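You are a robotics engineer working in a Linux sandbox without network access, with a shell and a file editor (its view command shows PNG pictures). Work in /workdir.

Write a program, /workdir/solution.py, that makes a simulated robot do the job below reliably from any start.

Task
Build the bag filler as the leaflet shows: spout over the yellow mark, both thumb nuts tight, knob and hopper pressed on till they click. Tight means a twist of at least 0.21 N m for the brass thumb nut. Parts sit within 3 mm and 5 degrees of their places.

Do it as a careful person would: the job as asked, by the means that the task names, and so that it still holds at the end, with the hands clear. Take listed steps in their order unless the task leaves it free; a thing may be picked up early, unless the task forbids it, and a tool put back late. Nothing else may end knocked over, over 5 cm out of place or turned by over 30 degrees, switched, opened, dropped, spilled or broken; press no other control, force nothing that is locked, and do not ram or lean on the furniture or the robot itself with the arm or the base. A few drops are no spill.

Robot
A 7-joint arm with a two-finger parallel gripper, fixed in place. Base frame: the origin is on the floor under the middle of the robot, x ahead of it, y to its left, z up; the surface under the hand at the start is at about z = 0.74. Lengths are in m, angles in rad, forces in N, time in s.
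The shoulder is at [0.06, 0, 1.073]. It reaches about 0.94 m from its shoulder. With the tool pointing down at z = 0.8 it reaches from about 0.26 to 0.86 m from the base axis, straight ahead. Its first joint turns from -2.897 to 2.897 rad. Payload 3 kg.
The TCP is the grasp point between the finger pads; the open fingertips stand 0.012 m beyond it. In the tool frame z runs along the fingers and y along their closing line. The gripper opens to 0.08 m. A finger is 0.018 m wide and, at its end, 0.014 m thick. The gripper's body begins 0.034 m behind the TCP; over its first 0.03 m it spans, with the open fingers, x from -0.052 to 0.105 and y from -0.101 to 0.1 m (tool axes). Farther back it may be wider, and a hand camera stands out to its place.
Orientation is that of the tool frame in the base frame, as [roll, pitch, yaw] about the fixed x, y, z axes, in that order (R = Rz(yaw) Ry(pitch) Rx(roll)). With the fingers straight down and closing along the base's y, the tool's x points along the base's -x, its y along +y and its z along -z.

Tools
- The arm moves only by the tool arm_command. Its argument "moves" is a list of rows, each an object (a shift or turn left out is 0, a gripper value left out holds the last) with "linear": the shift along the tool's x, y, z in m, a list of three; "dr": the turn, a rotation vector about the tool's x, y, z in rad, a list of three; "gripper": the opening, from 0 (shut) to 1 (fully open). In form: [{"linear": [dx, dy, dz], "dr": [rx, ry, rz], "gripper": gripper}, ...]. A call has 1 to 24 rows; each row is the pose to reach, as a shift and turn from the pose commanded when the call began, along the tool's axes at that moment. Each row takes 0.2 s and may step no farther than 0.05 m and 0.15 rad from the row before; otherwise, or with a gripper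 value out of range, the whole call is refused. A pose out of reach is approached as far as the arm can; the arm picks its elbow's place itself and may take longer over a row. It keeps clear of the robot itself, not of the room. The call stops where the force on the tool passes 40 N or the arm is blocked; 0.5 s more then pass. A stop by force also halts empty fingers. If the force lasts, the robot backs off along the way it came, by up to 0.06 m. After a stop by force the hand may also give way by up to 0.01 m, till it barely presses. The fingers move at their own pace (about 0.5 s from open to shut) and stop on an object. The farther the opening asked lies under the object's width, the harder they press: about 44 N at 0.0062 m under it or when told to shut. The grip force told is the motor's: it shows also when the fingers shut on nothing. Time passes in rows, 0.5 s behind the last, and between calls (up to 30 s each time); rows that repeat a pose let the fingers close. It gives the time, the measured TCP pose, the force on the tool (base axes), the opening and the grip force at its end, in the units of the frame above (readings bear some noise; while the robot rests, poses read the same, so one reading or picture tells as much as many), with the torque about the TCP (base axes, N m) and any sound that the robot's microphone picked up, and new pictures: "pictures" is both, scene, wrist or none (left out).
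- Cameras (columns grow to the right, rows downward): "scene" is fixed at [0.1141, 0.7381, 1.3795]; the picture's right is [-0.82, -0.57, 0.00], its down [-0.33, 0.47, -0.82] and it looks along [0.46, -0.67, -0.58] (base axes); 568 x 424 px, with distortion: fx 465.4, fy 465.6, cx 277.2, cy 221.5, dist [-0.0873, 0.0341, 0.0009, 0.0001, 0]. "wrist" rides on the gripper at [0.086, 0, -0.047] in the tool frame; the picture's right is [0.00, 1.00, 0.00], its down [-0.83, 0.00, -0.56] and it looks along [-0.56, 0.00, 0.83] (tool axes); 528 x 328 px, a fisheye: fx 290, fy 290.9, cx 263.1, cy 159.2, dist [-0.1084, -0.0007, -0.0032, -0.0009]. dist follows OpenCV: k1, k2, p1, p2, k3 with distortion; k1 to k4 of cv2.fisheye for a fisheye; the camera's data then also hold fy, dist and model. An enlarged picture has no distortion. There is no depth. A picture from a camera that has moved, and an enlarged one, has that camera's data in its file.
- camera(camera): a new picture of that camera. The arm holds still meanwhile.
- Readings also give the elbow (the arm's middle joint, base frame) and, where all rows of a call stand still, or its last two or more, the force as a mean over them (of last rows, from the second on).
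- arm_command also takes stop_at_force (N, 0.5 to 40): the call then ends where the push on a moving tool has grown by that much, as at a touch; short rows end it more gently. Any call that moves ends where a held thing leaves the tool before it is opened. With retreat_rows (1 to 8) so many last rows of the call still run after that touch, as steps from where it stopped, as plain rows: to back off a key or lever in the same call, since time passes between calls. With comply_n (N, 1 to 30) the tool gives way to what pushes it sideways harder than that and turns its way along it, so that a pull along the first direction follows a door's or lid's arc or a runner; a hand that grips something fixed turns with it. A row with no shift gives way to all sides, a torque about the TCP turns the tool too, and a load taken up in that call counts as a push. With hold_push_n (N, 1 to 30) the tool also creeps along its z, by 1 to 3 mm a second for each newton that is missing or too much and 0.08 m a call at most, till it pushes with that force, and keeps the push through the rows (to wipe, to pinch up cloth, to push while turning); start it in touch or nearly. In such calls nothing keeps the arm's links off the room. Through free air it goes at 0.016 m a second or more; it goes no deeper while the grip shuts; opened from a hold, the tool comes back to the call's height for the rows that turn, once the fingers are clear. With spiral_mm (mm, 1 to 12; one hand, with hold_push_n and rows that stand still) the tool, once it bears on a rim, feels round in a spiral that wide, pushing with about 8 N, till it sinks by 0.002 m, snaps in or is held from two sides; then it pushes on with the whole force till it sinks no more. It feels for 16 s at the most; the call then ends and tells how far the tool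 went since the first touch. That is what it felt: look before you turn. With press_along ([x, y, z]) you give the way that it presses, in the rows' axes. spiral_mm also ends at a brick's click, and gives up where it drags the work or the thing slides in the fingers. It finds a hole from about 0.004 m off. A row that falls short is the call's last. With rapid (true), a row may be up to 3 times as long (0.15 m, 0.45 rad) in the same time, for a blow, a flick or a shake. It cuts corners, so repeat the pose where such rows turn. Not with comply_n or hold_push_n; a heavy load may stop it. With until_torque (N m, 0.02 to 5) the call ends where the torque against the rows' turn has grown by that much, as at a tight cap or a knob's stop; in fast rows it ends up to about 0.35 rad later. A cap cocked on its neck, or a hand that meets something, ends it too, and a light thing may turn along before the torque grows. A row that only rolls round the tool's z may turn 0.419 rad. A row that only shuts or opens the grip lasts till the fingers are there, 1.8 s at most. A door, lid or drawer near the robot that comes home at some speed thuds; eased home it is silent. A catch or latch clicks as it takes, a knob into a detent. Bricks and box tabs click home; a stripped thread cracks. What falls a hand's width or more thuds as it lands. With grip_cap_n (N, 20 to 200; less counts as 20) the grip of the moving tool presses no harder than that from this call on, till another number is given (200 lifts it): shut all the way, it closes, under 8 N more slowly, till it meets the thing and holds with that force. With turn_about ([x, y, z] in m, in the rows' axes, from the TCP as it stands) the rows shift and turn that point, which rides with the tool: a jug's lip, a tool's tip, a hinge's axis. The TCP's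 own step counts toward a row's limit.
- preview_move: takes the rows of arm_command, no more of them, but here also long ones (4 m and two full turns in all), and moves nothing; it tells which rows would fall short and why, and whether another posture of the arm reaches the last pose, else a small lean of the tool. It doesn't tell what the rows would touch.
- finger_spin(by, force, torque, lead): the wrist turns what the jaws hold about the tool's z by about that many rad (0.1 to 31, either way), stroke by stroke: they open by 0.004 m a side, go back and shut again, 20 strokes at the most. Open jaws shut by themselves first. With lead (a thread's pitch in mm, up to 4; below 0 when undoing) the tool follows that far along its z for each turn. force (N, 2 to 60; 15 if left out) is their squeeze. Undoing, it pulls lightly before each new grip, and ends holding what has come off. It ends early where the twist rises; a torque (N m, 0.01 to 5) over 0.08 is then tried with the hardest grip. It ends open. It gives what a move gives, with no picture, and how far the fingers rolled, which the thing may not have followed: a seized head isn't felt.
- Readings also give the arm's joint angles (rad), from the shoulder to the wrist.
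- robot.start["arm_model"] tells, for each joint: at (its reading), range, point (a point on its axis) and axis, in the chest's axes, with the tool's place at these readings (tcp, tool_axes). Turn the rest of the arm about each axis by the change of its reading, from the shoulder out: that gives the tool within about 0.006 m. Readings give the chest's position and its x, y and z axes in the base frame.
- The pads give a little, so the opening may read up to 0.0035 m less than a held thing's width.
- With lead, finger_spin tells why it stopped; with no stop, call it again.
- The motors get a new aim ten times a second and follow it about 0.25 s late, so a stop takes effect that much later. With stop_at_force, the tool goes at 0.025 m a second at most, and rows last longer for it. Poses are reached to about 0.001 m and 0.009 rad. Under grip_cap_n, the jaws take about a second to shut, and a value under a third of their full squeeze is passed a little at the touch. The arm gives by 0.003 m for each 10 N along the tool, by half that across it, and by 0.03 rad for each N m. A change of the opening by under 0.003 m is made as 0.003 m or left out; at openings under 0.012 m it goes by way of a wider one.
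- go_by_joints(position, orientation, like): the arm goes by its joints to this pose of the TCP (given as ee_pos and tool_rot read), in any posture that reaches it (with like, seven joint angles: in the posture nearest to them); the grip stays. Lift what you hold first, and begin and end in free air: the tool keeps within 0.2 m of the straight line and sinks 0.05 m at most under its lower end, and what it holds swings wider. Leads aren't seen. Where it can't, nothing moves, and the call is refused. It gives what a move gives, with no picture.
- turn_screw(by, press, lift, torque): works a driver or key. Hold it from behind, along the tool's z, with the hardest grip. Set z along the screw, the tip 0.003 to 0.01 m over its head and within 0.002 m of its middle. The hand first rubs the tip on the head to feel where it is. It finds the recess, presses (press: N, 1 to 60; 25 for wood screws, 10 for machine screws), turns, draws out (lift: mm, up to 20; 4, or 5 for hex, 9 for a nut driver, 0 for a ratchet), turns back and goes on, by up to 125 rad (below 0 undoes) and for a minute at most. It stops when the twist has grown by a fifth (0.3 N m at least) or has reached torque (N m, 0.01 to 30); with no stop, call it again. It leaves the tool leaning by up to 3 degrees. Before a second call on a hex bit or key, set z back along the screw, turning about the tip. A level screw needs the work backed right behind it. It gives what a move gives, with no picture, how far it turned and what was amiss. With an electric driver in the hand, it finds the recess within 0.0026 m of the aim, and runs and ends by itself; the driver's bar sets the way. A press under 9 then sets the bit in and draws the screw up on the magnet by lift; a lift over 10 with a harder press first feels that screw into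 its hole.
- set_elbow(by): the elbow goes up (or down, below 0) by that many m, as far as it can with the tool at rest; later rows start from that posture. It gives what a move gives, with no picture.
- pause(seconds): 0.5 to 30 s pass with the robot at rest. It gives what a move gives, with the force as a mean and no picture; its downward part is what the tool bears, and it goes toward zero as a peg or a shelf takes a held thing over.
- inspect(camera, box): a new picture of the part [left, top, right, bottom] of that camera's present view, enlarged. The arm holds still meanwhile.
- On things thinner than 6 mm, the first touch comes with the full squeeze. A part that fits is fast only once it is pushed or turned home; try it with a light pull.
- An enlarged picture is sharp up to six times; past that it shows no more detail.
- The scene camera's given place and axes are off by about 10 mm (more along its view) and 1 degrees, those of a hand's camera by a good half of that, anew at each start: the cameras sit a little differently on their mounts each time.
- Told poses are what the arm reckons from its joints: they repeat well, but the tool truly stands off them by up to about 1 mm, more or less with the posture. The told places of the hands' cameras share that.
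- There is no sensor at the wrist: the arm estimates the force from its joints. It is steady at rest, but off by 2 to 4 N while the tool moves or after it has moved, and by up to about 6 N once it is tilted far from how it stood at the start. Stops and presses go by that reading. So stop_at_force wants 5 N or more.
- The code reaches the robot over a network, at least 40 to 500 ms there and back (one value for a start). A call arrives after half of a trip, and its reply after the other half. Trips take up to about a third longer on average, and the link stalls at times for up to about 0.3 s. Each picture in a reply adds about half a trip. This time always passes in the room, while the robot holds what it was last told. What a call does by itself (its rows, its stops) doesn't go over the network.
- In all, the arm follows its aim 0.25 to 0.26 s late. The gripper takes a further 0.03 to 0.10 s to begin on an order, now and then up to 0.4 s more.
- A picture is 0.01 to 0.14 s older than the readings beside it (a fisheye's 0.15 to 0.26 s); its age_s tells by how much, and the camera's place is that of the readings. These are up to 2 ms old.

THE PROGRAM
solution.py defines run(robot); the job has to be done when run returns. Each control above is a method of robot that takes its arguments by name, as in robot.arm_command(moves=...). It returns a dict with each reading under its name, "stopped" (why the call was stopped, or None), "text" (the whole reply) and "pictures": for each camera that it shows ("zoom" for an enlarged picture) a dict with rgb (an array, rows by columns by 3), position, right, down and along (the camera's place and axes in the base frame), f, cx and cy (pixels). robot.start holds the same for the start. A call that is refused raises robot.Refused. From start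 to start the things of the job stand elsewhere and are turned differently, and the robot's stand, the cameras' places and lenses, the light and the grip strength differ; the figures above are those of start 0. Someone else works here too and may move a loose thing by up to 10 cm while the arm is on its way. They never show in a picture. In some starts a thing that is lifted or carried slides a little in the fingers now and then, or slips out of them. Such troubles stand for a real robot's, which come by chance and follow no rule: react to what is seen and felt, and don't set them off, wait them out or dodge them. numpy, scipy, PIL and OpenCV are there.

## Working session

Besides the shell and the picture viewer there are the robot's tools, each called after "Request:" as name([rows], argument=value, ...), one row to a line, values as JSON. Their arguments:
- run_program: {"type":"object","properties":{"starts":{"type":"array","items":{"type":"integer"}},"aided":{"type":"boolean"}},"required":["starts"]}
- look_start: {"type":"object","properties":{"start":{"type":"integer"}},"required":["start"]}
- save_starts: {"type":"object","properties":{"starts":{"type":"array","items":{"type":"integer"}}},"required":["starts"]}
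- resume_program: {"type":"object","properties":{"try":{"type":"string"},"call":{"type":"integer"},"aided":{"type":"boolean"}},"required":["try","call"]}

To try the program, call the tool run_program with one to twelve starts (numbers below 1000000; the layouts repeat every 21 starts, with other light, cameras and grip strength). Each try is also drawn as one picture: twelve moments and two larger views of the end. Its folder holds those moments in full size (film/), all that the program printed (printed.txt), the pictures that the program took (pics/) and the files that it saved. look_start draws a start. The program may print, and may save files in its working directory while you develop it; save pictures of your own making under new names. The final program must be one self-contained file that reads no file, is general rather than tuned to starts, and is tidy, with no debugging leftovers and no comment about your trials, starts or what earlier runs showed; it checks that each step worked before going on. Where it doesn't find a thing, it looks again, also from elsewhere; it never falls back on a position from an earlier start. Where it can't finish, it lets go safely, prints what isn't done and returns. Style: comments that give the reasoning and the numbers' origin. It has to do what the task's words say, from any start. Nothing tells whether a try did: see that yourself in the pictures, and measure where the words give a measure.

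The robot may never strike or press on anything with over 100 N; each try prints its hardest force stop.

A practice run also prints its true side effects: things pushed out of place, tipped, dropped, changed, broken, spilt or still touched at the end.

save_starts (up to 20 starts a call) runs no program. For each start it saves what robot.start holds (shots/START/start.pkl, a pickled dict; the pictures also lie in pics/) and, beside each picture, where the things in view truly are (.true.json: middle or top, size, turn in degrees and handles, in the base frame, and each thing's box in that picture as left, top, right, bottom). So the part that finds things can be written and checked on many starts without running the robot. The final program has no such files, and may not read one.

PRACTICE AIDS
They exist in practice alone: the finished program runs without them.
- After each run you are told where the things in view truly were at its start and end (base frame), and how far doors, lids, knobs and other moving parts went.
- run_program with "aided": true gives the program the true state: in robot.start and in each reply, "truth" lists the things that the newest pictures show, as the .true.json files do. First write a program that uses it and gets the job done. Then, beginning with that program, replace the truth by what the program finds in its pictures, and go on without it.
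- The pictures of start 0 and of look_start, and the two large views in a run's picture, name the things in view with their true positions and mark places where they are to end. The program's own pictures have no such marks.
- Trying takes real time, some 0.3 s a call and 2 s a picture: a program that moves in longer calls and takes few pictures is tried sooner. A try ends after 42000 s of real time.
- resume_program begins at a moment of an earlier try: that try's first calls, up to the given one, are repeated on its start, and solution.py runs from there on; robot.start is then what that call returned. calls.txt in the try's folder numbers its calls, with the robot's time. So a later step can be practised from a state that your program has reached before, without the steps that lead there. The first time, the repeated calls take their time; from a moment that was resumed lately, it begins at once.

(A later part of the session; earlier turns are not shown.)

```bash
cd /workdir && cat src/00*.py src/10*.py
```

```text
"""Builds the bag filler in the order of its leaflet.

The hand camera is first calibrated on the frame of the yellow mark. A survey from above gives
the rough places of the parts and a height map of all that the hand has to keep clear of. Each
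part is then measured from near by, picked, measured again in the fingers, set on with a force
guard, and looked at in its place before the next one is fetched.

Frames: poses are 4x4 matrices. A part's origin is the middle of its underside, z up. The base's
x runs through its rods, with the mark on the -x side; the leaflet looks at it from -y.
Lengths are in m unless a name or comment says mm.
"""
import copy
import itertools
from collections import namedtuple

import cv2
import numpy as np
from scipy import ndimage
from scipy.optimize import least_squares
from scipy.spatial import cKDTree
from scipy.spatial.transform import Rotation

MM = 0.001
TABLE = 0.74


# ---------------------------------------------------------------------------------------------
# Poses
# ---------------------------------------------------------------------------------------------

def pose(position=(0, 0, 0), rotation=np.eye(3)):
    matrix = np.eye(4)
    matrix[:3, :3] = rotation
    matrix[:3, 3] = position
    return matrix


def shift(x=0.0, y=0.0, z=0.0):
    return pose((x, y, z))


def turn(x=0.0, y=0.0, z=0.0):
    """A turn by this rotation vector."""
    return pose(rotation=Rotation.from_rotvec([x, y, z]).as_matrix())


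def nudge(six):
    """Shift and rotation vector as a pose; also takes a stack of them."""
    six = np.asarray(six, float)
    matrix = np.zeros(six.shape[:-1] + (4, 4))
    matrix[..., :3, :3] = Rotation.from_rotvec(six[..., 3:]).as_matrix()
    matrix[..., :3, 3] = six[..., :3]
    matrix[..., 3, 3] = 1
    return matrix


def as_six(matrix):
    return np.r_[matrix[:3, 3], Rotation.from_matrix(matrix[:3, :3]).as_rotvec()]


inv = np.linalg.inv


def carry(matrix, points):
    """Points of a frame, told in the frame that its pose is given in."""
    return np.asarray(points) @ matrix[:3, :3].T + matrix[:3, 3]


def lifted(matrix, height):
    return shift(z=height) @ matrix


def level(x, y, z, yaw=0.0):
    return shift(x, y, z) @ turn(z=yaw)


def backed_off(tool, height):
    """The tool drawn back along its own axis till it has risen by this much."""
    return tool @ shift(z=height / tool[2, 2])


def yaw_of(matrix):
    """Heading of the frame's x, read off its y so that a pitch does not matter."""
    return np.arctan2(-matrix[0, 1], matrix[1, 1])


def pitch_of(tool):
    return np.arctan2(tool[2, 0], -tool[2, 2])


def wrap(angle):
    return (angle + np.pi) % (2 * np.pi) - np.pi


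def unit(vectors):
    return vectors / (np.linalg.norm(vectors, axis=-1, keepdims=True) + 1e-12)


def apart(a, b):
    """Level distance between two poses."""
    return np.linalg.norm(a[:2, 3] - b[:2, 3])


def hand_pose(position, yaw, pitch=0.0):
    """Fingers down, the camera behind them as seen along yaw; pitch > 0 lifts the camera."""
    return level(*position, yaw) @ turn(y=pitch) @ turn(y=np.pi)


def line(start, end, step=0.045):
    """Poses on the straight way, at most a step and 0.14 rad apart (rows may be 0.05 m, 0.15 rad)."""
    six = as_six(inv(start) @ end)
    count = int(max(np.linalg.norm(six[:3]) / step, np.linalg.norm(six[3:]) / 0.14)) + 1
    return list(start @ nudge(six * np.arange(1, count + 1)[:, None] / count))

# ---------------------------------------------------------------------------------------------
# Shapes. All sizes are in mm, measured on enlarged pictures of the parts.
# Each piece tells its edges (points and directions) as seen from an eye, its inside and its surface.
# ---------------------------------------------------------------------------------------------

def circle(radius, z, centre):
    angles = np.linspace(0, 2 * np.pi, int(np.clip(radius / MM * 3, 32, 90)), endpoint=False)
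    c, s = np.cos(angles), np.sin(angles)
    return np.c_[radius * c, radius * s, z + 0 * c] + centre, np.c_[-s, c, 0 * c]


def segment(a, b):
    count = int(np.clip(np.linalg.norm(b - a) / (3 * MM), 2, 40))
    share = (np.arange(count)[:, None] + 0.5) / count
    return a + share * (b - a), np.tile(unit(b - a), (count, 1))


class Turned:
    """A body of revolution: its outline as (radius, height), and the circles that show as edges."""

    def __init__(self, outline, circles, at=(0, 0), rounded=False):
        self.outline = np.array(outline, float).reshape(-1, 2) * MM
        self.centre = np.array([*at, 0.0]) * MM
        self.rounded = rounded
        self.circles = [circle(r * MM, z * MM, self.centre) for r, z in circles]

    def edges(self, eye):
        found = list(self.circles)
        eye = eye - self.centre
        towards = np.arctan2(eye[1], eye[0])
        last = None
        for a, b in zip(self.outline[:-1], self.outline[1:]):
            # The silhouette lies where the surface normal is square to the line of sight.
            outward, upward = unit(np.array([b[1] - a[1], a[0] - b[0]]))
            cosine = (outward * a[0] + upward * (a[1] - eye[2])) / (outward * np.hypot(*eye[:2]) + 1e-9)
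            if abs(cosine) < 1 and b[1] - a[1] > MM:
                for angle in towards + np.array([-1, 1]) * np.arccos(cosine):
                    ends = [np.array([r * np.cos(angle), r * np.sin(angle), z]) + self.centre for r, z in (a, b)]
                    found.append(segment(*ends))
            if self.rounded and last is not None:
                # Between two bands it runs along their common circle.
                points, directions = circle(*a, self.centre)
                facing = directions[:, 1] * np.cos(towards) - directions[:, 0] * np.sin(towards)
                between = (facing - last) * (facing - cosine) < 0
                found.append((points[between], directions[between]))
            last = cosine
        return found

    def holds(self, points, margin):
        points = points - self.centre
        radii, heights = self.outline.T
        z = points[..., 2]
        return ((np.hypot(points[..., 0], points[..., 1]) < np.interp(z, heights, radii) + margin)
                & (z > heights[0] - margin) & (z < heights[-1] + margin))

    def cloud(self):
        if not len(self.outline):
            return np.zeros((0, 3))
        radii, heights = self.outline.T
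        rings = [(np.interp(z, heights, radii), z) for z in np.r_[heights, np.arange(heights[0], heights[-1], 0.012)]]
        rings += [(r, heights[-1]) for r in np.arange(0, radii[-1], 0.008)]
        return np.vstack([circle(r, z, self.centre)[0][::2] for r, z in rings])


class Block:
    """A box, or with no height a printed rectangle. Only its level edges are sharp enough to use."""

    def __init__(self, x, y, z, underside=True, bore=(0, 0)):
        self.low, self.high = np.array([x, y, z], float).T * MM
        self.bore_x, self.bore_radius = np.array(bore) * MM
        self.lines = []
        for height in {self.high[2], self.low[2] if underside else self.high[2]}:
            corners = np.array([[x[i] * MM, y[j] * MM, height] for i, j in ((0, 0), (1, 0), (1, 1), (0, 1))])
            self.lines += [segment(corners[k - 1], corners[k]) for k in range(4)]

    def edges(self, eye):
        return self.lines

    def holds(self, points, margin):
        return (np.all((points > self.low - margin) & (points < self.high + margin), axis=-1)
                & (np.hypot(points[..., 0] - self.bore_x, points[..., 1]) >= self.bore_radius))

    def cloud(self):
        axes = [np.linspace(a, b, int((b - a) / 0.008) + 2) for a, b in zip(self.low, self.high)]
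        return np.stack(np.meshgrid(*axes), -1).reshape(-1, 3)


def hole(radius, z, x=0):
    return Turned([], [(radius, z)], (x, 0))


class Shape:
    def __init__(self, *pieces):
        self.pieces = pieces
        self.clouds = {piece: cloud for piece in pieces if len(cloud := piece.cloud())}
        self.solids = [(piece, cloud.min(0), cloud.max(0)) for piece, cloud in self.clouds.items()]
        self.cloud = np.vstack(list(self.clouds.values()))   # for the clearance checks
        self.low, self.high = self.cloud.min(0), self.cloud.max(0)
        self.height = self.high[2]
        self.middle = (self.low + self.high) / 2
        self.corners = np.array(list(itertools.product(*zip(self.low, self.high))))

    def grown(self, margin):
        return self.corners + np.sign(self.corners - self.middle) * margin

    def holds(self, points, margin=0.0):
        return np.any([piece.holds(points, margin) for piece, _, _ in self.solids], axis=0)

    def hides(self, points, eye):
        """Which points lie behind the shape; the margin lets grazing lines of sight pass."""
        hidden = np.zeros(len(points), bool)
        rays = unit(eye - points) + 1e-12
        for piece, low, high in self.solids:
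            bounds = (np.array([low, high])[:, None] - points) / rays
            enter = np.maximum(bounds.min(0).max(1), 0.7 * MM)
            leave = np.minimum(bounds.max(0).min(1), np.linalg.norm(eye - points, axis=1))
            near = (enter < leave) & ~hidden
            steps = enter[near, None] + (leave - enter)[near, None] * np.linspace(0, 1, 24) ** 1.5
            hidden[near] = piece.holds(points[near, None] + rays[near, None] * steps[..., None], -0.25 * MM).any(1)
        return hidden

    def edges(self, eye):
        points, directions = map(np.vstack, zip(*(e for piece in self.pieces for e in piece.edges(eye))))
        seen = ~self.hides(points, eye)
        return points[seen], directions[seen]


ROD_X = 100 * MM
MARK_X = -40 * MM          # the mark and the spout's hole
PIN = (25.5 * MM, -43 * MM)
BASE_TOP = 14 * MM
ROD_TOP = 174 * MM
MARK_ON_BASE = shift(MARK_X, 0, BASE_TOP)
THREAD_PITCH = 1.25 * MM   # M8


def mark_lines(x, z):
    """The two sides of the mark's black line, and the mark's own edge."""
    return [Block((x - a, x + a), (-b, b), (z, z)) for a, b in ((30.5, 20.5), (31.6, 21.6), (35, 25))]


def rod(x):
    return Turned([(4, 14), (4, 171.5), (3, 174)], [(3, 174)], (x, 0))


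def sleeve(height):
    return Shape(Turned([(10, 0), (10, height)], [(10, 0), (4.55, 0), (9.9, height), (4.55, height)]))


SHAPES = {
    "leaflet": Shape(Block((-210, 210), (0, 297), (0, 0))),
    "mark": Shape(*mark_lines(0, 0)),
    "base": Shape(Block((-125, 125), (-50, 50), (2, 14)), rod(-100), rod(100), *mark_lines(-40, 14)),
    "long sleeve": sleeve(95),
    "short sleeve": sleeve(27),
    "bed": Shape(Block((-118, 118), (-28, 28), (0, 10), bore=(-40, 19.5)),
                 Block((-84, 84), (23, 28), (9, 16), False), Block((-84, 84), (-28, -23), (9, 16), False),
                 hole(4.75, 10, -100), hole(4.75, 10, 100), hole(21.2, 10, -40)),
    "spout": Shape(Turned([(15, 0), (17, 35.5), (20.5, 39.5)], [(15, 0), (20.4, 39.5), (16.4, 39.5)])),
    "slide": Shape(Block((-69, 69), (-22, 22), (0, 26)), Block((12, 39), (-56, -21), (10, 20), False),
                   hole(16, 26, -20), Turned([(4, 20), (4, 31), (3, 32)], [(4, 31), (3, 32)], (25.5, -43))),
    "top plate": Shape(Block((-118, 118), (-26, 26), (0, 10), bore=(0, 19)),
                       hole(4.75, 10, -100), hole(4.75, 10, 100), hole(19, 8.3)),
    "nut": Shape(Turned([(9, 0), (9, 4.9), (14.6, 5), (14.6, 16)],
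                        [(4.3, 0), (9, 0), (14.6, 5), (14.5, 16), (4.3, 16)])),
    "knob": Shape(Turned([(9, 0), (9, 7), (12.3, 15), (13.4, 21), (12.4, 26.5), (7.5, 30.5), (0, 31.7)],
                         [(9, 0)], rounded=True)),
    "hopper": Shape(Turned([(18.7, 0), (18.7, 7.9), (24, 8), (24, 23), (45.5, 50), (45, 78)],
                           [(18.7, 0), (24, 8), (45, 78), (42, 78)])),
    "lid": Shape(Turned([(41, 0), (41, 5.9), (47, 6), (47, 9.9), (8, 10), (8, 19.9), (12, 20), (12, 32)],
                        [(46.6, 6), (46.6, 10), (11.6, 20), (11.3, 31.7)])),
}


class Thing:
    """One part and where it is."""

    def __init__(self, kind, place):
        self.kind, self.shape, self.pose = kind, SHAPES[kind], place

    def points(self):
        return carry(self.pose, self.shape.cloud)

    def middle(self):
        return carry(self.pose, self.shape.middle)

    def foot(self):
        return self.points()[:, 2].min()

    def lean(self):
        """Degrees off upright; a sleeve is the same at both ends."""
        cosine = abs(self.pose[2, 2]) if "sleeve" in self.kind else self.pose[2, 2]
        return np.degrees(np.arccos(np.clip(cosine, -1, 1)))

    def hides(self, points, view):
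        return self.shape.hides(carry(inv(self.pose), points), (inv(self.pose) @ view.pose)[:3, 3])
```

```bash
cd /workdir && cat src/20*.py src/40*.py
```

```text
# ---------------------------------------------------------------------------------------------
# Pictures, and fitting a shape to their edges
# ---------------------------------------------------------------------------------------------

class View:
    """A picture with its lens and the pose of its camera (x right, y down, z along)."""

    DIRECTIONS = 12   # edge directions told apart by the coarse search

    def __init__(self, picture):
        self.rgb = np.asarray(picture["rgb"], np.uint8)
        self.size = np.array(self.rgb.shape[1::-1])
        self.focal = np.array([picture["f"], picture.get("fy", picture["f"])])
        self.centre = np.array([picture["cx"], picture["cy"]])
        self.fisheye = picture.get("model") == "fisheye"   # enlarged pictures have no distortion
        self.dist = np.asarray(picture.get("dist", ()), float)
        axes = np.column_stack([picture["right"], picture["down"], picture["along"]])
        self.told = pose(picture["position"], Rotation.from_matrix(axes).as_matrix())
        self.pose = self.told
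        self.usable = np.ones(self.rgb.shape[:2], np.uint8)   # 0 where the hand is in the way
        self._slopes = self._planes = None

    def pixels(self, local):
        """Where points given in the camera's frame show."""
        flat = local[..., :2] / np.maximum(local[..., 2:], 1e-4)
        if self.fisheye:
            radius = np.linalg.norm(flat, axis=-1, keepdims=True) + 1e-9
            angle = np.arctan(radius)
            flat = flat / radius * angle * np.polyval([*self.dist[::-1], 1], np.minimum(angle, 1.3) ** 2)
        return flat * self.focal + self.centre

    def project(self, points):
        return self.pixels(carry(inv(self.pose), points))

    def shows(self, pixels, border=3):
        inside = np.all((pixels >= border) & (pixels <= self.size - 1 - border), axis=-1)
        column, row = np.moveaxis(np.clip(pixels, 0, self.size - 1).astype(int), -1, 0)
        return inside & (self.usable[row, column] > 0)

    def hull(self, local):
        """The outline, in pixels, of points given in the camera's frame."""
        return cv2.convexHull(np.clip(self.pixels(local), -4000, 4000).astype(np.int32))

    def cropped(self, points):
        """The part of the view round these points."""
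        pixels = self.project(points)
        low = np.clip(pixels.min(0) - 12, 0, self.size - 24).astype(int)
        high = np.clip(pixels.max(0) + 12, low + 24, self.size).astype(int)
        part = copy.copy(self)
        part.rgb, part.usable = (image[low[1]:high[1], low[0]:high[0]] for image in (self.rgb, self.usable))
        part.size, part.centre = high - low, self.centre - low
        return part

    def slopes(self):
        """Gradients of lightness and of two colour differences, as shares of the local lightness.

        Colour counts extra: bare metal mirrors the wood's lightness, and shadows have no colour.
        """
        if self._slopes is None:
            red, green, blue = np.moveaxis(self.rgb.astype(np.float32), -1, 0)
            light = (red + green + blue) / 3
            local = cv2.GaussianBlur(light, (0, 0), 8) + 20
            layers = [cv2.GaussianBlur(layer, (0, 0), blur)
                      for layer, blur in ((light, 1.0), (red - green, 1.4), (green - blue, 1.4))]
            self._slopes = [np.dstack([cv2.Sobel(layer, cv2.CV_32F, *axis) / (8 * local) for layer in layers])
                            for axis in ((1, 0), (0, 1))]
        return self._slopes

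    def planes(self):
        """For each direction, how surely (0 to 1) an edge with that normal runs through each pixel."""
        if self._planes is None:
            gx, gy = self.slopes()
            total = (gx * gx + gy * gy).sum(-1) + 1e-12
            strength = np.sqrt(total)
            sure = strength / (strength + FAINT_EDGE) * (strength > FAINT_EDGE / 3) * self.usable
            self._planes = []
            for angle in np.arange(self.DIRECTIONS) * np.pi / self.DIRECTIONS:
                share = ((gx * np.cos(angle) + gy * np.sin(angle)) ** 2).sum(-1) / total
                self._planes.append((sure * share ** 4).astype(np.float32))
        return self._planes


FAINT_EDGE = 0.02   # change of lightness per pixel at a faint edge; wood grain stays under half of it
SOME_SUPPORT = 0.55   # share of its edges that a thing has to show: true fits have over 0.7, chance ones 0.4
CLEARLY_MORE = 0.12   # support by which a less likely pose has to beat the expected one


def sample(image, pixels):
    pixels = np.asarray(pixels, np.float32)
    grid = pixels if pixels.ndim == 3 else pixels[None]
    values = cv2.remap(image, grid[..., 0], grid[..., 1], cv2.INTER_LINEAR, borderMode=cv2.BORDER_REPLICATE)
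    return values if pixels.ndim == 3 else values[0]


def outline(view, shape, place, others=()):
    """The shape's edge points that the view sees, and the edges' normals in the picture."""
    points, directions = shape.edges((inv(place) @ view.pose)[:3, 3])
    pixels = view.project(carry(place, points))
    along = unit(view.project(carry(place, points + directions * 1e-4)) - pixels)
    seen = view.shows(pixels)
    for other in others:
        seen[seen] = ~other.hides(carry(place, points[seen]), view)
    return points[seen], np.c_[-along[:, 1], along[:, 0]][seen]


def search(views, shape, guess, spread, others, frame):
    """The pose within +-spread (shifts and turns in the frame's axes) that meets most edges.

    The range is halved again and again; cells are rated on edges widened by the cell's size in
    pixels, so the right cell never rates low, and only the best few hundred are kept.
    """
    tracks = []
    for view in views:
        points, normals = outline(view, shape, guess, others)
        if len(points):
            every = len(points) // 120 + 1
            bins = np.rint(np.arctan2(normals[:, 1], normals[:, 0]) / np.pi * View.DIRECTIONS).astype(int)
            tracks.append((view, points[::every], bins[::every] % View.DIRECTIONS))
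    if not tracks:
        return guess

    def pixels(view, points, cells):
        local = inv(view.pose) @ frame @ nudge(cells) @ inv(frame) @ guess
        return view.pixels(points @ local[:, :3, :3].transpose(0, 2, 1) + local[:, None, :3, 3])

    probes = np.vstack([np.zeros(6), np.eye(6) * 1e-4])
    gain = np.max([np.abs(p[1:] - p[0]).max(2).mean(1) / 1e-4 for p in (pixels(v, q, probes) for v, q, _ in tracks)], 0)

    def rate(cells, slack):
        total = np.zeros(len(cells))
        for view, points, bins in tracks:
            kernel = np.ones((2 * int(slack) + 1,) * 2, np.uint8)
            planes = np.array([cv2.dilate(plane, kernel) for plane in view.planes()])
            at = np.clip(np.rint(pixels(view, points, cells)), 0, view.size - 1).astype(int)
            total += planes[bins, at[..., 1], at[..., 0]].sum(1)
        return total

    cells, half = np.zeros((1, 6)), np.array(spread, float)
    while (half * gain).max() > 0.8:
        if len(cells) >= 3000:
            cells = cells[np.argsort(-rate(cells, np.linalg.norm(half * gain) + 0.5))[:400]]
        axis = np.argmax(half * gain)
        half[axis] /= 2
        step = np.eye(6)[axis] * half[axis]
        cells = np.vstack([cells - step, cells + step])
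    return frame @ nudge(cells[np.argmax(rate(cells, 1))]) @ inv(frame) @ guess


def nearest_edges(view, pixels, normals, reach):
    """Offset along each normal to the strongest near edge, and how sure that edge is (0 to 1)."""
    offsets = np.arange(-reach - 0.5, reach + 0.51, 0.5)
    line = pixels[:, None] + offsets[:, None] * normals[:, None]
    along = np.c_[normals[:, 1], -normals[:, 0]][:, None]
    gx, gy = (sum(sample(g, line + side * along) for side in (-1.5, 0, 1.5)) / 3 for g in view.slopes())
    strength = np.linalg.norm(gx * normals[:, None, :1] + gy * normals[:, None, 1:], axis=-1)
    whole = np.sqrt((gx * gx + gy * gy).sum(-1))
    before, here, after = strength[:, :-2], strength[:, 1:-1], strength[:, 2:]
    peaks = here * (here >= before) * (here > after) * (here > 0.85 * whole[:, 1:-1])
    best = np.argmax(peaks * np.exp(-(offsets[1:-1] / reach) ** 2), axis=1)
    rows = np.arange(len(best))
    a, b, c = before[rows, best], here[rows, best], after[rows, best]
    fine = np.clip((a - c) / (2 * np.minimum(a - 2 * b + c, -1e-9)), -0.5, 0.5)
    return offsets[1:-1][best] + 0.5 * fine, np.clip(peaks[rows, best] / FAINT_EDGE * 2 - 0.6, 0, 1)


def refine(views, shape, start, guess, sigma, others, frame):
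    """Least-squares fit to the nearest edges, held to the guess within sigma.

    Returns the pose and its support: the share of the shape's visible edges that were found.
    """
    sigma = np.maximum(np.array(sigma, float), 1e-7)
    local = inv(frame) @ guess
    state = as_six(inv(frame) @ start @ inv(local))
    support = 0.0
    for reach in (5, 4, 3, 2.5, 2):
        probes = frame @ nudge(state + np.vstack([np.zeros(6), np.eye(6) * 1e-5])) @ local
        place = probes[0]
        slopes, errors, sure = [], [], []
        for view in views:
            points, normals = outline(view, shape, place, others)
            if len(points):
                pixels = np.array([view.project(carry(probe, points)) for probe in probes])
                offset, found = nearest_edges(view, pixels[0], normals, reach)
                slopes.append(((pixels[1:] - pixels[0]) * normals).sum(-1).T / 1e-5)
                errors.append(offset)
                sure.append(found)
        if sum(map(len, errors)) < 12:
            return place, 0.0
        slopes, errors, sure = np.vstack(slopes), np.concatenate(errors), np.concatenate(sure)
        step = np.zeros(6)
        for _ in range(4):
            # Neighbouring edge points err alike, so each counts as if it were 2 pixels uncertain.
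            weight = sure / (1 + ((errors - slopes @ step) / (0.4 * reach)) ** 2) / 2 ** 2
            step = np.linalg.solve(slopes.T * weight @ slopes + np.diag(sigma ** -2.0),
                                   slopes.T * weight @ errors - state / sigma ** 2)
        state = state + step
        support = float(np.mean(sure * (np.abs(errors - slopes @ step) < 1.6)))
    return frame @ nudge(state) @ local, support


def fit(views, shape, guess, spread, sigma=None, others=(), frame=None):
    frame = guess if frame is None else frame
    margin = np.linalg.norm(spread[:3]) + np.linalg.norm(spread[3:]) * np.linalg.norm(shape.high - shape.low)
    views = [view.cropped(carry(guess, shape.grown(margin))) for view in views]
    start = search(views, shape, guess, spread, others, frame)
    return refine(views, shape, start, guess, spread if sigma is None else sigma, others, frame)


def spans(x=0.0, y=0.0, z=0.0, roll=0.0, pitch=0.0, yaw=0.0):
    """Ranges for a fit, from mm and degrees."""
    return np.r_[np.array([x, y, z]) * MM, np.radians([roll, pitch, yaw])]


def calibrate(views, base):
    """The true camera pose relative to the told one, and the base's pose, from views of the mark.

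    The mark is first fitted in each view alone. Its corners then tie the views together.
    """
    mark = SHAPES["mark"]
    corners = mark.corners[::2]
    sightings = []
    for view in views:
        found, support = fit([view], mark, base @ MARK_ON_BASE, spans(25, 25, 16, yaw=5), spans(25, 25, 16, 3, 3, 5))
        if support > 0.6:
            sightings.append((view, view.project(carry(found, corners))))
    if len(sightings) < 0.7 * len(views):
        return None

    def solution(x):
        return nudge(x[:6]), base @ level(x[6], x[7], 0, x[8])

    def errors(x):
        mount, place = solution(x)
        # Told poses scatter by about 0.2 mm, so errors are taken in that unit at the mark.
        misses = []
        for view, seen in sightings:
            local = carry(inv(view.told @ mount) @ place @ MARK_ON_BASE, corners)
            misses.append((view.pixels(local) - seen) * local[:, 2:] / view.focal / (0.2 * MM))
        return np.r_[np.ravel(misses), x[:3] / (5 * MM), x[3:6] / 0.015]

    result = least_squares(errors, np.zeros(9), loss="soft_l1", f_scale=2, x_scale=0.01)
    return solution(result.x) if np.median(np.abs(result.fun)) < 4 else None


# ---------------------------------------------------------------------------------------------
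# The arm
# ---------------------------------------------------------------------------------------------

# Link lengths, as they follow from the joint axes in robot.start["arm_model"].
SHOULDER = np.array([0.06, 0, 1.073])
UPPER_ARM, FOREARM, WRIST_OFFSET, HAND_LENGTH = 0.3266, 0.3928, 0.088, 0.207
FOREARM_BEND = 0.211       # joint 5's axis dips this much under the line from elbow to wrist
FULL_STRETCH = 0.714       # shoulder to wrist, with the elbow still a little bent
EASY_STRETCH = 0.695       # on the way, where the elbow may not be at its best place
LAST_JOINT = (-0.785, 2.862)   # middle and half width of joint 7's range
FULL_OPENING = 80 * MM
GUARD = 8                  # N that end a guarded move; the reading is off by up to 4 N on the way

Posture = namedtuple("Posture", "stretch joint6 joint7 links")


def posture(tool):
    """About how the arm stands, its elbow up; links are the middles of balls round the wrist."""
    along = tool[:3, 2]
    hub = tool[:3, 3] - HAND_LENGTH * along
    outward = unit((hub - SHOULDER) * [1, 1, 0])
    offset = unit(outward - (outward @ along) * along)
    wrist = hub - WRIST_OFFSET * offset
    stretch = np.linalg.norm(wrist - SHOULDER)
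    cosine = (FOREARM ** 2 + stretch ** 2 - UPPER_ARM ** 2) / (2 * FOREARM * stretch)
    rise = np.arcsin((wrist - SHOULDER)[2] / stretch) - np.arccos(min(cosine, 1)) - FOREARM_BEND
    forearm = outward * np.cos(rise) + [0, 0, np.sin(rise)]
    left = np.cross(offset, along)
    joint7 = np.arctan2(tool[:3, 1] @ offset, -tool[:3, 0] @ offset)
    # The forearm joins the wrist from the left, where it stands out by 0.13 m.
    links = [hub, wrist - 0.01 * left, wrist + 0.035 * left, wrist + 0.08 * left, wrist + 0.06 * left - 0.1 * forearm]
    return Posture(stretch, np.arctan2(forearm @ offset, forearm @ along),
                   LAST_JOINT[0] + wrap(joint7 - LAST_JOINT[0]), np.array(links))


def reachable(tool, stretch=FULL_STRETCH):
    """The margins on the joints' ranges leave room for the arm's own choice of elbow."""
    arm = posture(tool)
    return (0.24 < arm.stretch < stretch and -0.3 < arm.joint6 < 2.8
            and abs(arm.joint7 - LAST_JOINT[0]) < LAST_JOINT[1] - 0.2)


def azimuth(position):
    return np.arctan2(position[1], position[0] - SHOULDER[0])


def around(radius, angle, z, pitch=0.0, twist=0.0):
    """A hand pose by its distance and azimuth from the shoulder."""
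    return hand_pose((SHOULDER[0] + radius * np.cos(angle), radius * np.sin(angle), z), angle - twist, pitch)


def drawn_in(tool, stretch=EASY_STRETCH):
    """The pose, moved towards the shoulder if the arm would be overstretched."""
    while posture(tool).stretch > stretch:
        tool = shift(*-2 * MM * unit((tool[:3, 3] - SHOULDER) * [1, 1, 0])) @ tool
    return tool


def swing(start, end, height):
    """The level way between two hand poses: round the shoulder, turning as joint 7 allows."""
    def polar(tool):
        angle = azimuth(tool[:3, 3])
        joint7 = posture(tool).joint7
        twist = joint7 + wrap(angle - yaw_of(tool) - joint7)
        return np.array([np.linalg.norm(tool[:2, 3] - SHOULDER[:2]), angle, twist, pitch_of(tool)])

    a, b = polar(start), polar(end)
    length = np.hypot(b[0] - a[0], max(a[0], b[0]) * (b[1] - a[1]))
    count = int(max(length / 0.04, np.hypot(b[1] - b[2] - a[1] + a[2], b[3] - a[3]) / 0.13)) + 2
    return [around(radius, angle, height, pitch, twist) for radius, angle, twist, pitch in np.linspace(a, b, count)]


def finger_boxes(opening):
    """The finger on the +y side, tip and root, as (low, high) in the tool's frame."""
    return np.array([[(-9, 0, -6), (9, 16, 12)], [(-11, 0, -34), (11, 28, -6)]]) * MM + [0, opening / 2, 0]


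# The gripper's body; the narrow camera and the box opposite it; the flange with its handle.
BODY_BOXES = np.array([[(-32, -101, -160), (32, 101, -34)], [(-52, -22, -160), (105, 22, -34)],
                       [(-65, -101, -200), (65, 101, -100)]]) * MM
LINK_RADIUS = 0.056


def box_corners(boxes):
    """Corners of the boxes and of their mirror images across the closing line's middle."""
    corners = np.array([c for low, high in boxes for c in itertools.product(*zip(low, high))])
    return np.vstack([corners, corners * [1, -1, 1]])


def gap(tool, boxes, points):
    """Least distance from the points to the boxes and their mirror images; below 0 inside."""
    if not len(points):
        return np.inf
    local = carry(inv(tool), points)
    local[:, 1] = np.abs(local[:, 1])
    beyond = np.maximum(boxes[:, None, 0] - local, local - boxes[:, None, 1])
    return (np.linalg.norm(np.maximum(beyond, 0), axis=-1) + np.minimum(beyond.max(-1), 0)).min()


def body_gap(tool, points):
    """Room round the gripper's body, the camera and the wrist, the table included."""
    links = posture(tool).links
    return min(gap(tool, BODY_BOXES, points), carry(tool, box_corners(BODY_BOXES))[:, 2].min() - TABLE,
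               np.linalg.norm(points - links[:, None], axis=-1).min(initial=np.inf) - LINK_RADIUS,
               links[:, 2].min() - TABLE - LINK_RADIUS)


class Arm:
    """Moves, grips and takes pictures. `pose` is measured; `aim` is what rows are relative to."""

    def __init__(self, robot):
        self.robot = robot
        self.clicked = False
        self.note(robot.start)
        self.aim = self.pose
        self.lens = View(robot.start["pictures"]["wrist"])
        self.told_mount = inv(self.pose) @ self.lens.told
        self.mount_error = np.eye(4)

    @property
    def mount(self):
        return self.told_mount @ self.mount_error

    def note(self, reply):
        self.reply = reply
        self.pose = pose(reply["ee_pos"], Rotation.from_euler("xyz", reply["tool_rot"]).as_matrix())
        self.width = reply["width"]
        heard = reply["text"].partition("heard:")[2].partition("\n")[0]
        self.clicked |= "snap" in heard or "click" in heard

    def follow(self, poses, still=0, **options):
        """Runs through the poses, then stands still for some rows. False if the arm stopped early."""
        poses = poses + poses[-1:] * still
        for first in range(0, len(poses), 21):
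            batch = poses[first:first + 21]
            rows = [as_six(inv(self.aim) @ target).tolist() for target in batch]
            self.note(self.robot.arm_command(moves=[{"linear": row[:3], "dr": row[3:]} for row in rows], **options))
            if self.reply["stopped"] or "out of reach" in self.reply["text"]:
                self.aim = self.pose
                return False
            self.aim = batch[-1]
        return True

    def move(self, target, step=0.045, still=0, **options):
        return self.follow(line(self.aim, target, step), still, **options)

    def probe(self, target, step):
        """A move that ends at a touch. The reading also jumps in free air, so a stop is tried twice."""
        return any(self.move(target, step, still=1, stop_at_force=GUARD) for _ in range(2))

    def spiral(self):
        """From a touch on a rim, feels round for the hole and sinks into it."""
        down = (self.pose[:3, :3].T @ [0, 0, -1]).tolist()
        self.note(self.robot.arm_command(moves=[{}] * 3, hold_push_n=GUARD, spiral_mm=4, press_along=down))
        self.aim = self.pose

    def roll(self, angle, step, opening=None, **options):
        """Sets the opening, then turns about the tool's z along the rods' thread. False if stopped."""
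        angles = np.linspace(0, angle, int(abs(angle) / step) + 2)
        rows = [{"linear": [0, 0, THREAD_PITCH * a / (2 * np.pi)], "dr": [0, 0, a]} for a in angles.tolist()]
        if opening is not None:
            rows[0]["gripper"] = opening / FULL_OPENING
        self.note(self.robot.arm_command(moves=rows, **options))
        self.aim = self.pose if self.reply["stopped"] else self.aim @ pose(rows[-1]["linear"]) @ turn(z=angle)
        return not self.reply["stopped"]

    def settle(self, target):
        """In free air: takes out what the joints' friction left over, about 0.5 mm and 4 mrad."""
        for _ in range(3):
            error = as_six(inv(self.pose) @ target)
            if np.linalg.norm(error[:3]) < 0.35 * MM and np.linalg.norm(error[3:]) < 0.003:
                break
            self.aim = self.pose
            self.move(target, still=1)
        self.aim = target

    def untwist(self):
        """Brings the elbow back into the plane of shoulder and hand. Only for high up in free air."""
        joints = np.array(self.reply["joint angles"])
        joints[[0, 2, 4]] = azimuth(self.pose[:3, 3]), 0, 0
        self.note(self.robot.go_by_joints(position=self.reply["ee_pos"], orientation=self.reply["tool_rot"],
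                                          like=joints.tolist()))
        self.aim = self.pose

    def fingers(self, opening, **options):
        row = {"gripper": float(np.clip(opening / FULL_OPENING, 0, 1))}
        self.note(self.robot.arm_command(moves=[row] * 2, **options))

    def view_from(self, tool, view=None):
        """The view as the calibrated camera has it at this tool pose, the fingers masked out."""
        if view is None:
            view = self.lens
            view.told = tool @ self.told_mount
        view.pose = view.told @ self.mount_error
        view.usable[:] = 1
        boxes = finger_boxes(self.width) + np.array([[-2], [2]]) * MM
        for corners in box_corners(boxes).reshape(-1, 8, 3):
            cv2.fillConvexPoly(view.usable, view.hull(carry(inv(self.mount), corners)), 0)
        return view

    def box_round(self, points):
        """The part of the picture with these points. Enlarged past four times, edges only get softer."""
        pixels = np.clip(self.view_from(self.pose).project(points), 0, self.lens.size)
        half = np.maximum((pixels.max(0) - pixels.min(0)) / 2, 66)
        middle = np.clip((pixels.max(0) + pixels.min(0)) / 2, half, self.lens.size - half)
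        return np.r_[middle - half, middle + half].astype(int).tolist()

    def picture(self, box):
        view = View(self.robot.inspect(camera="wrist", box=box)["pictures"]["zoom"])
        return self.view_from(self.pose, view)
```

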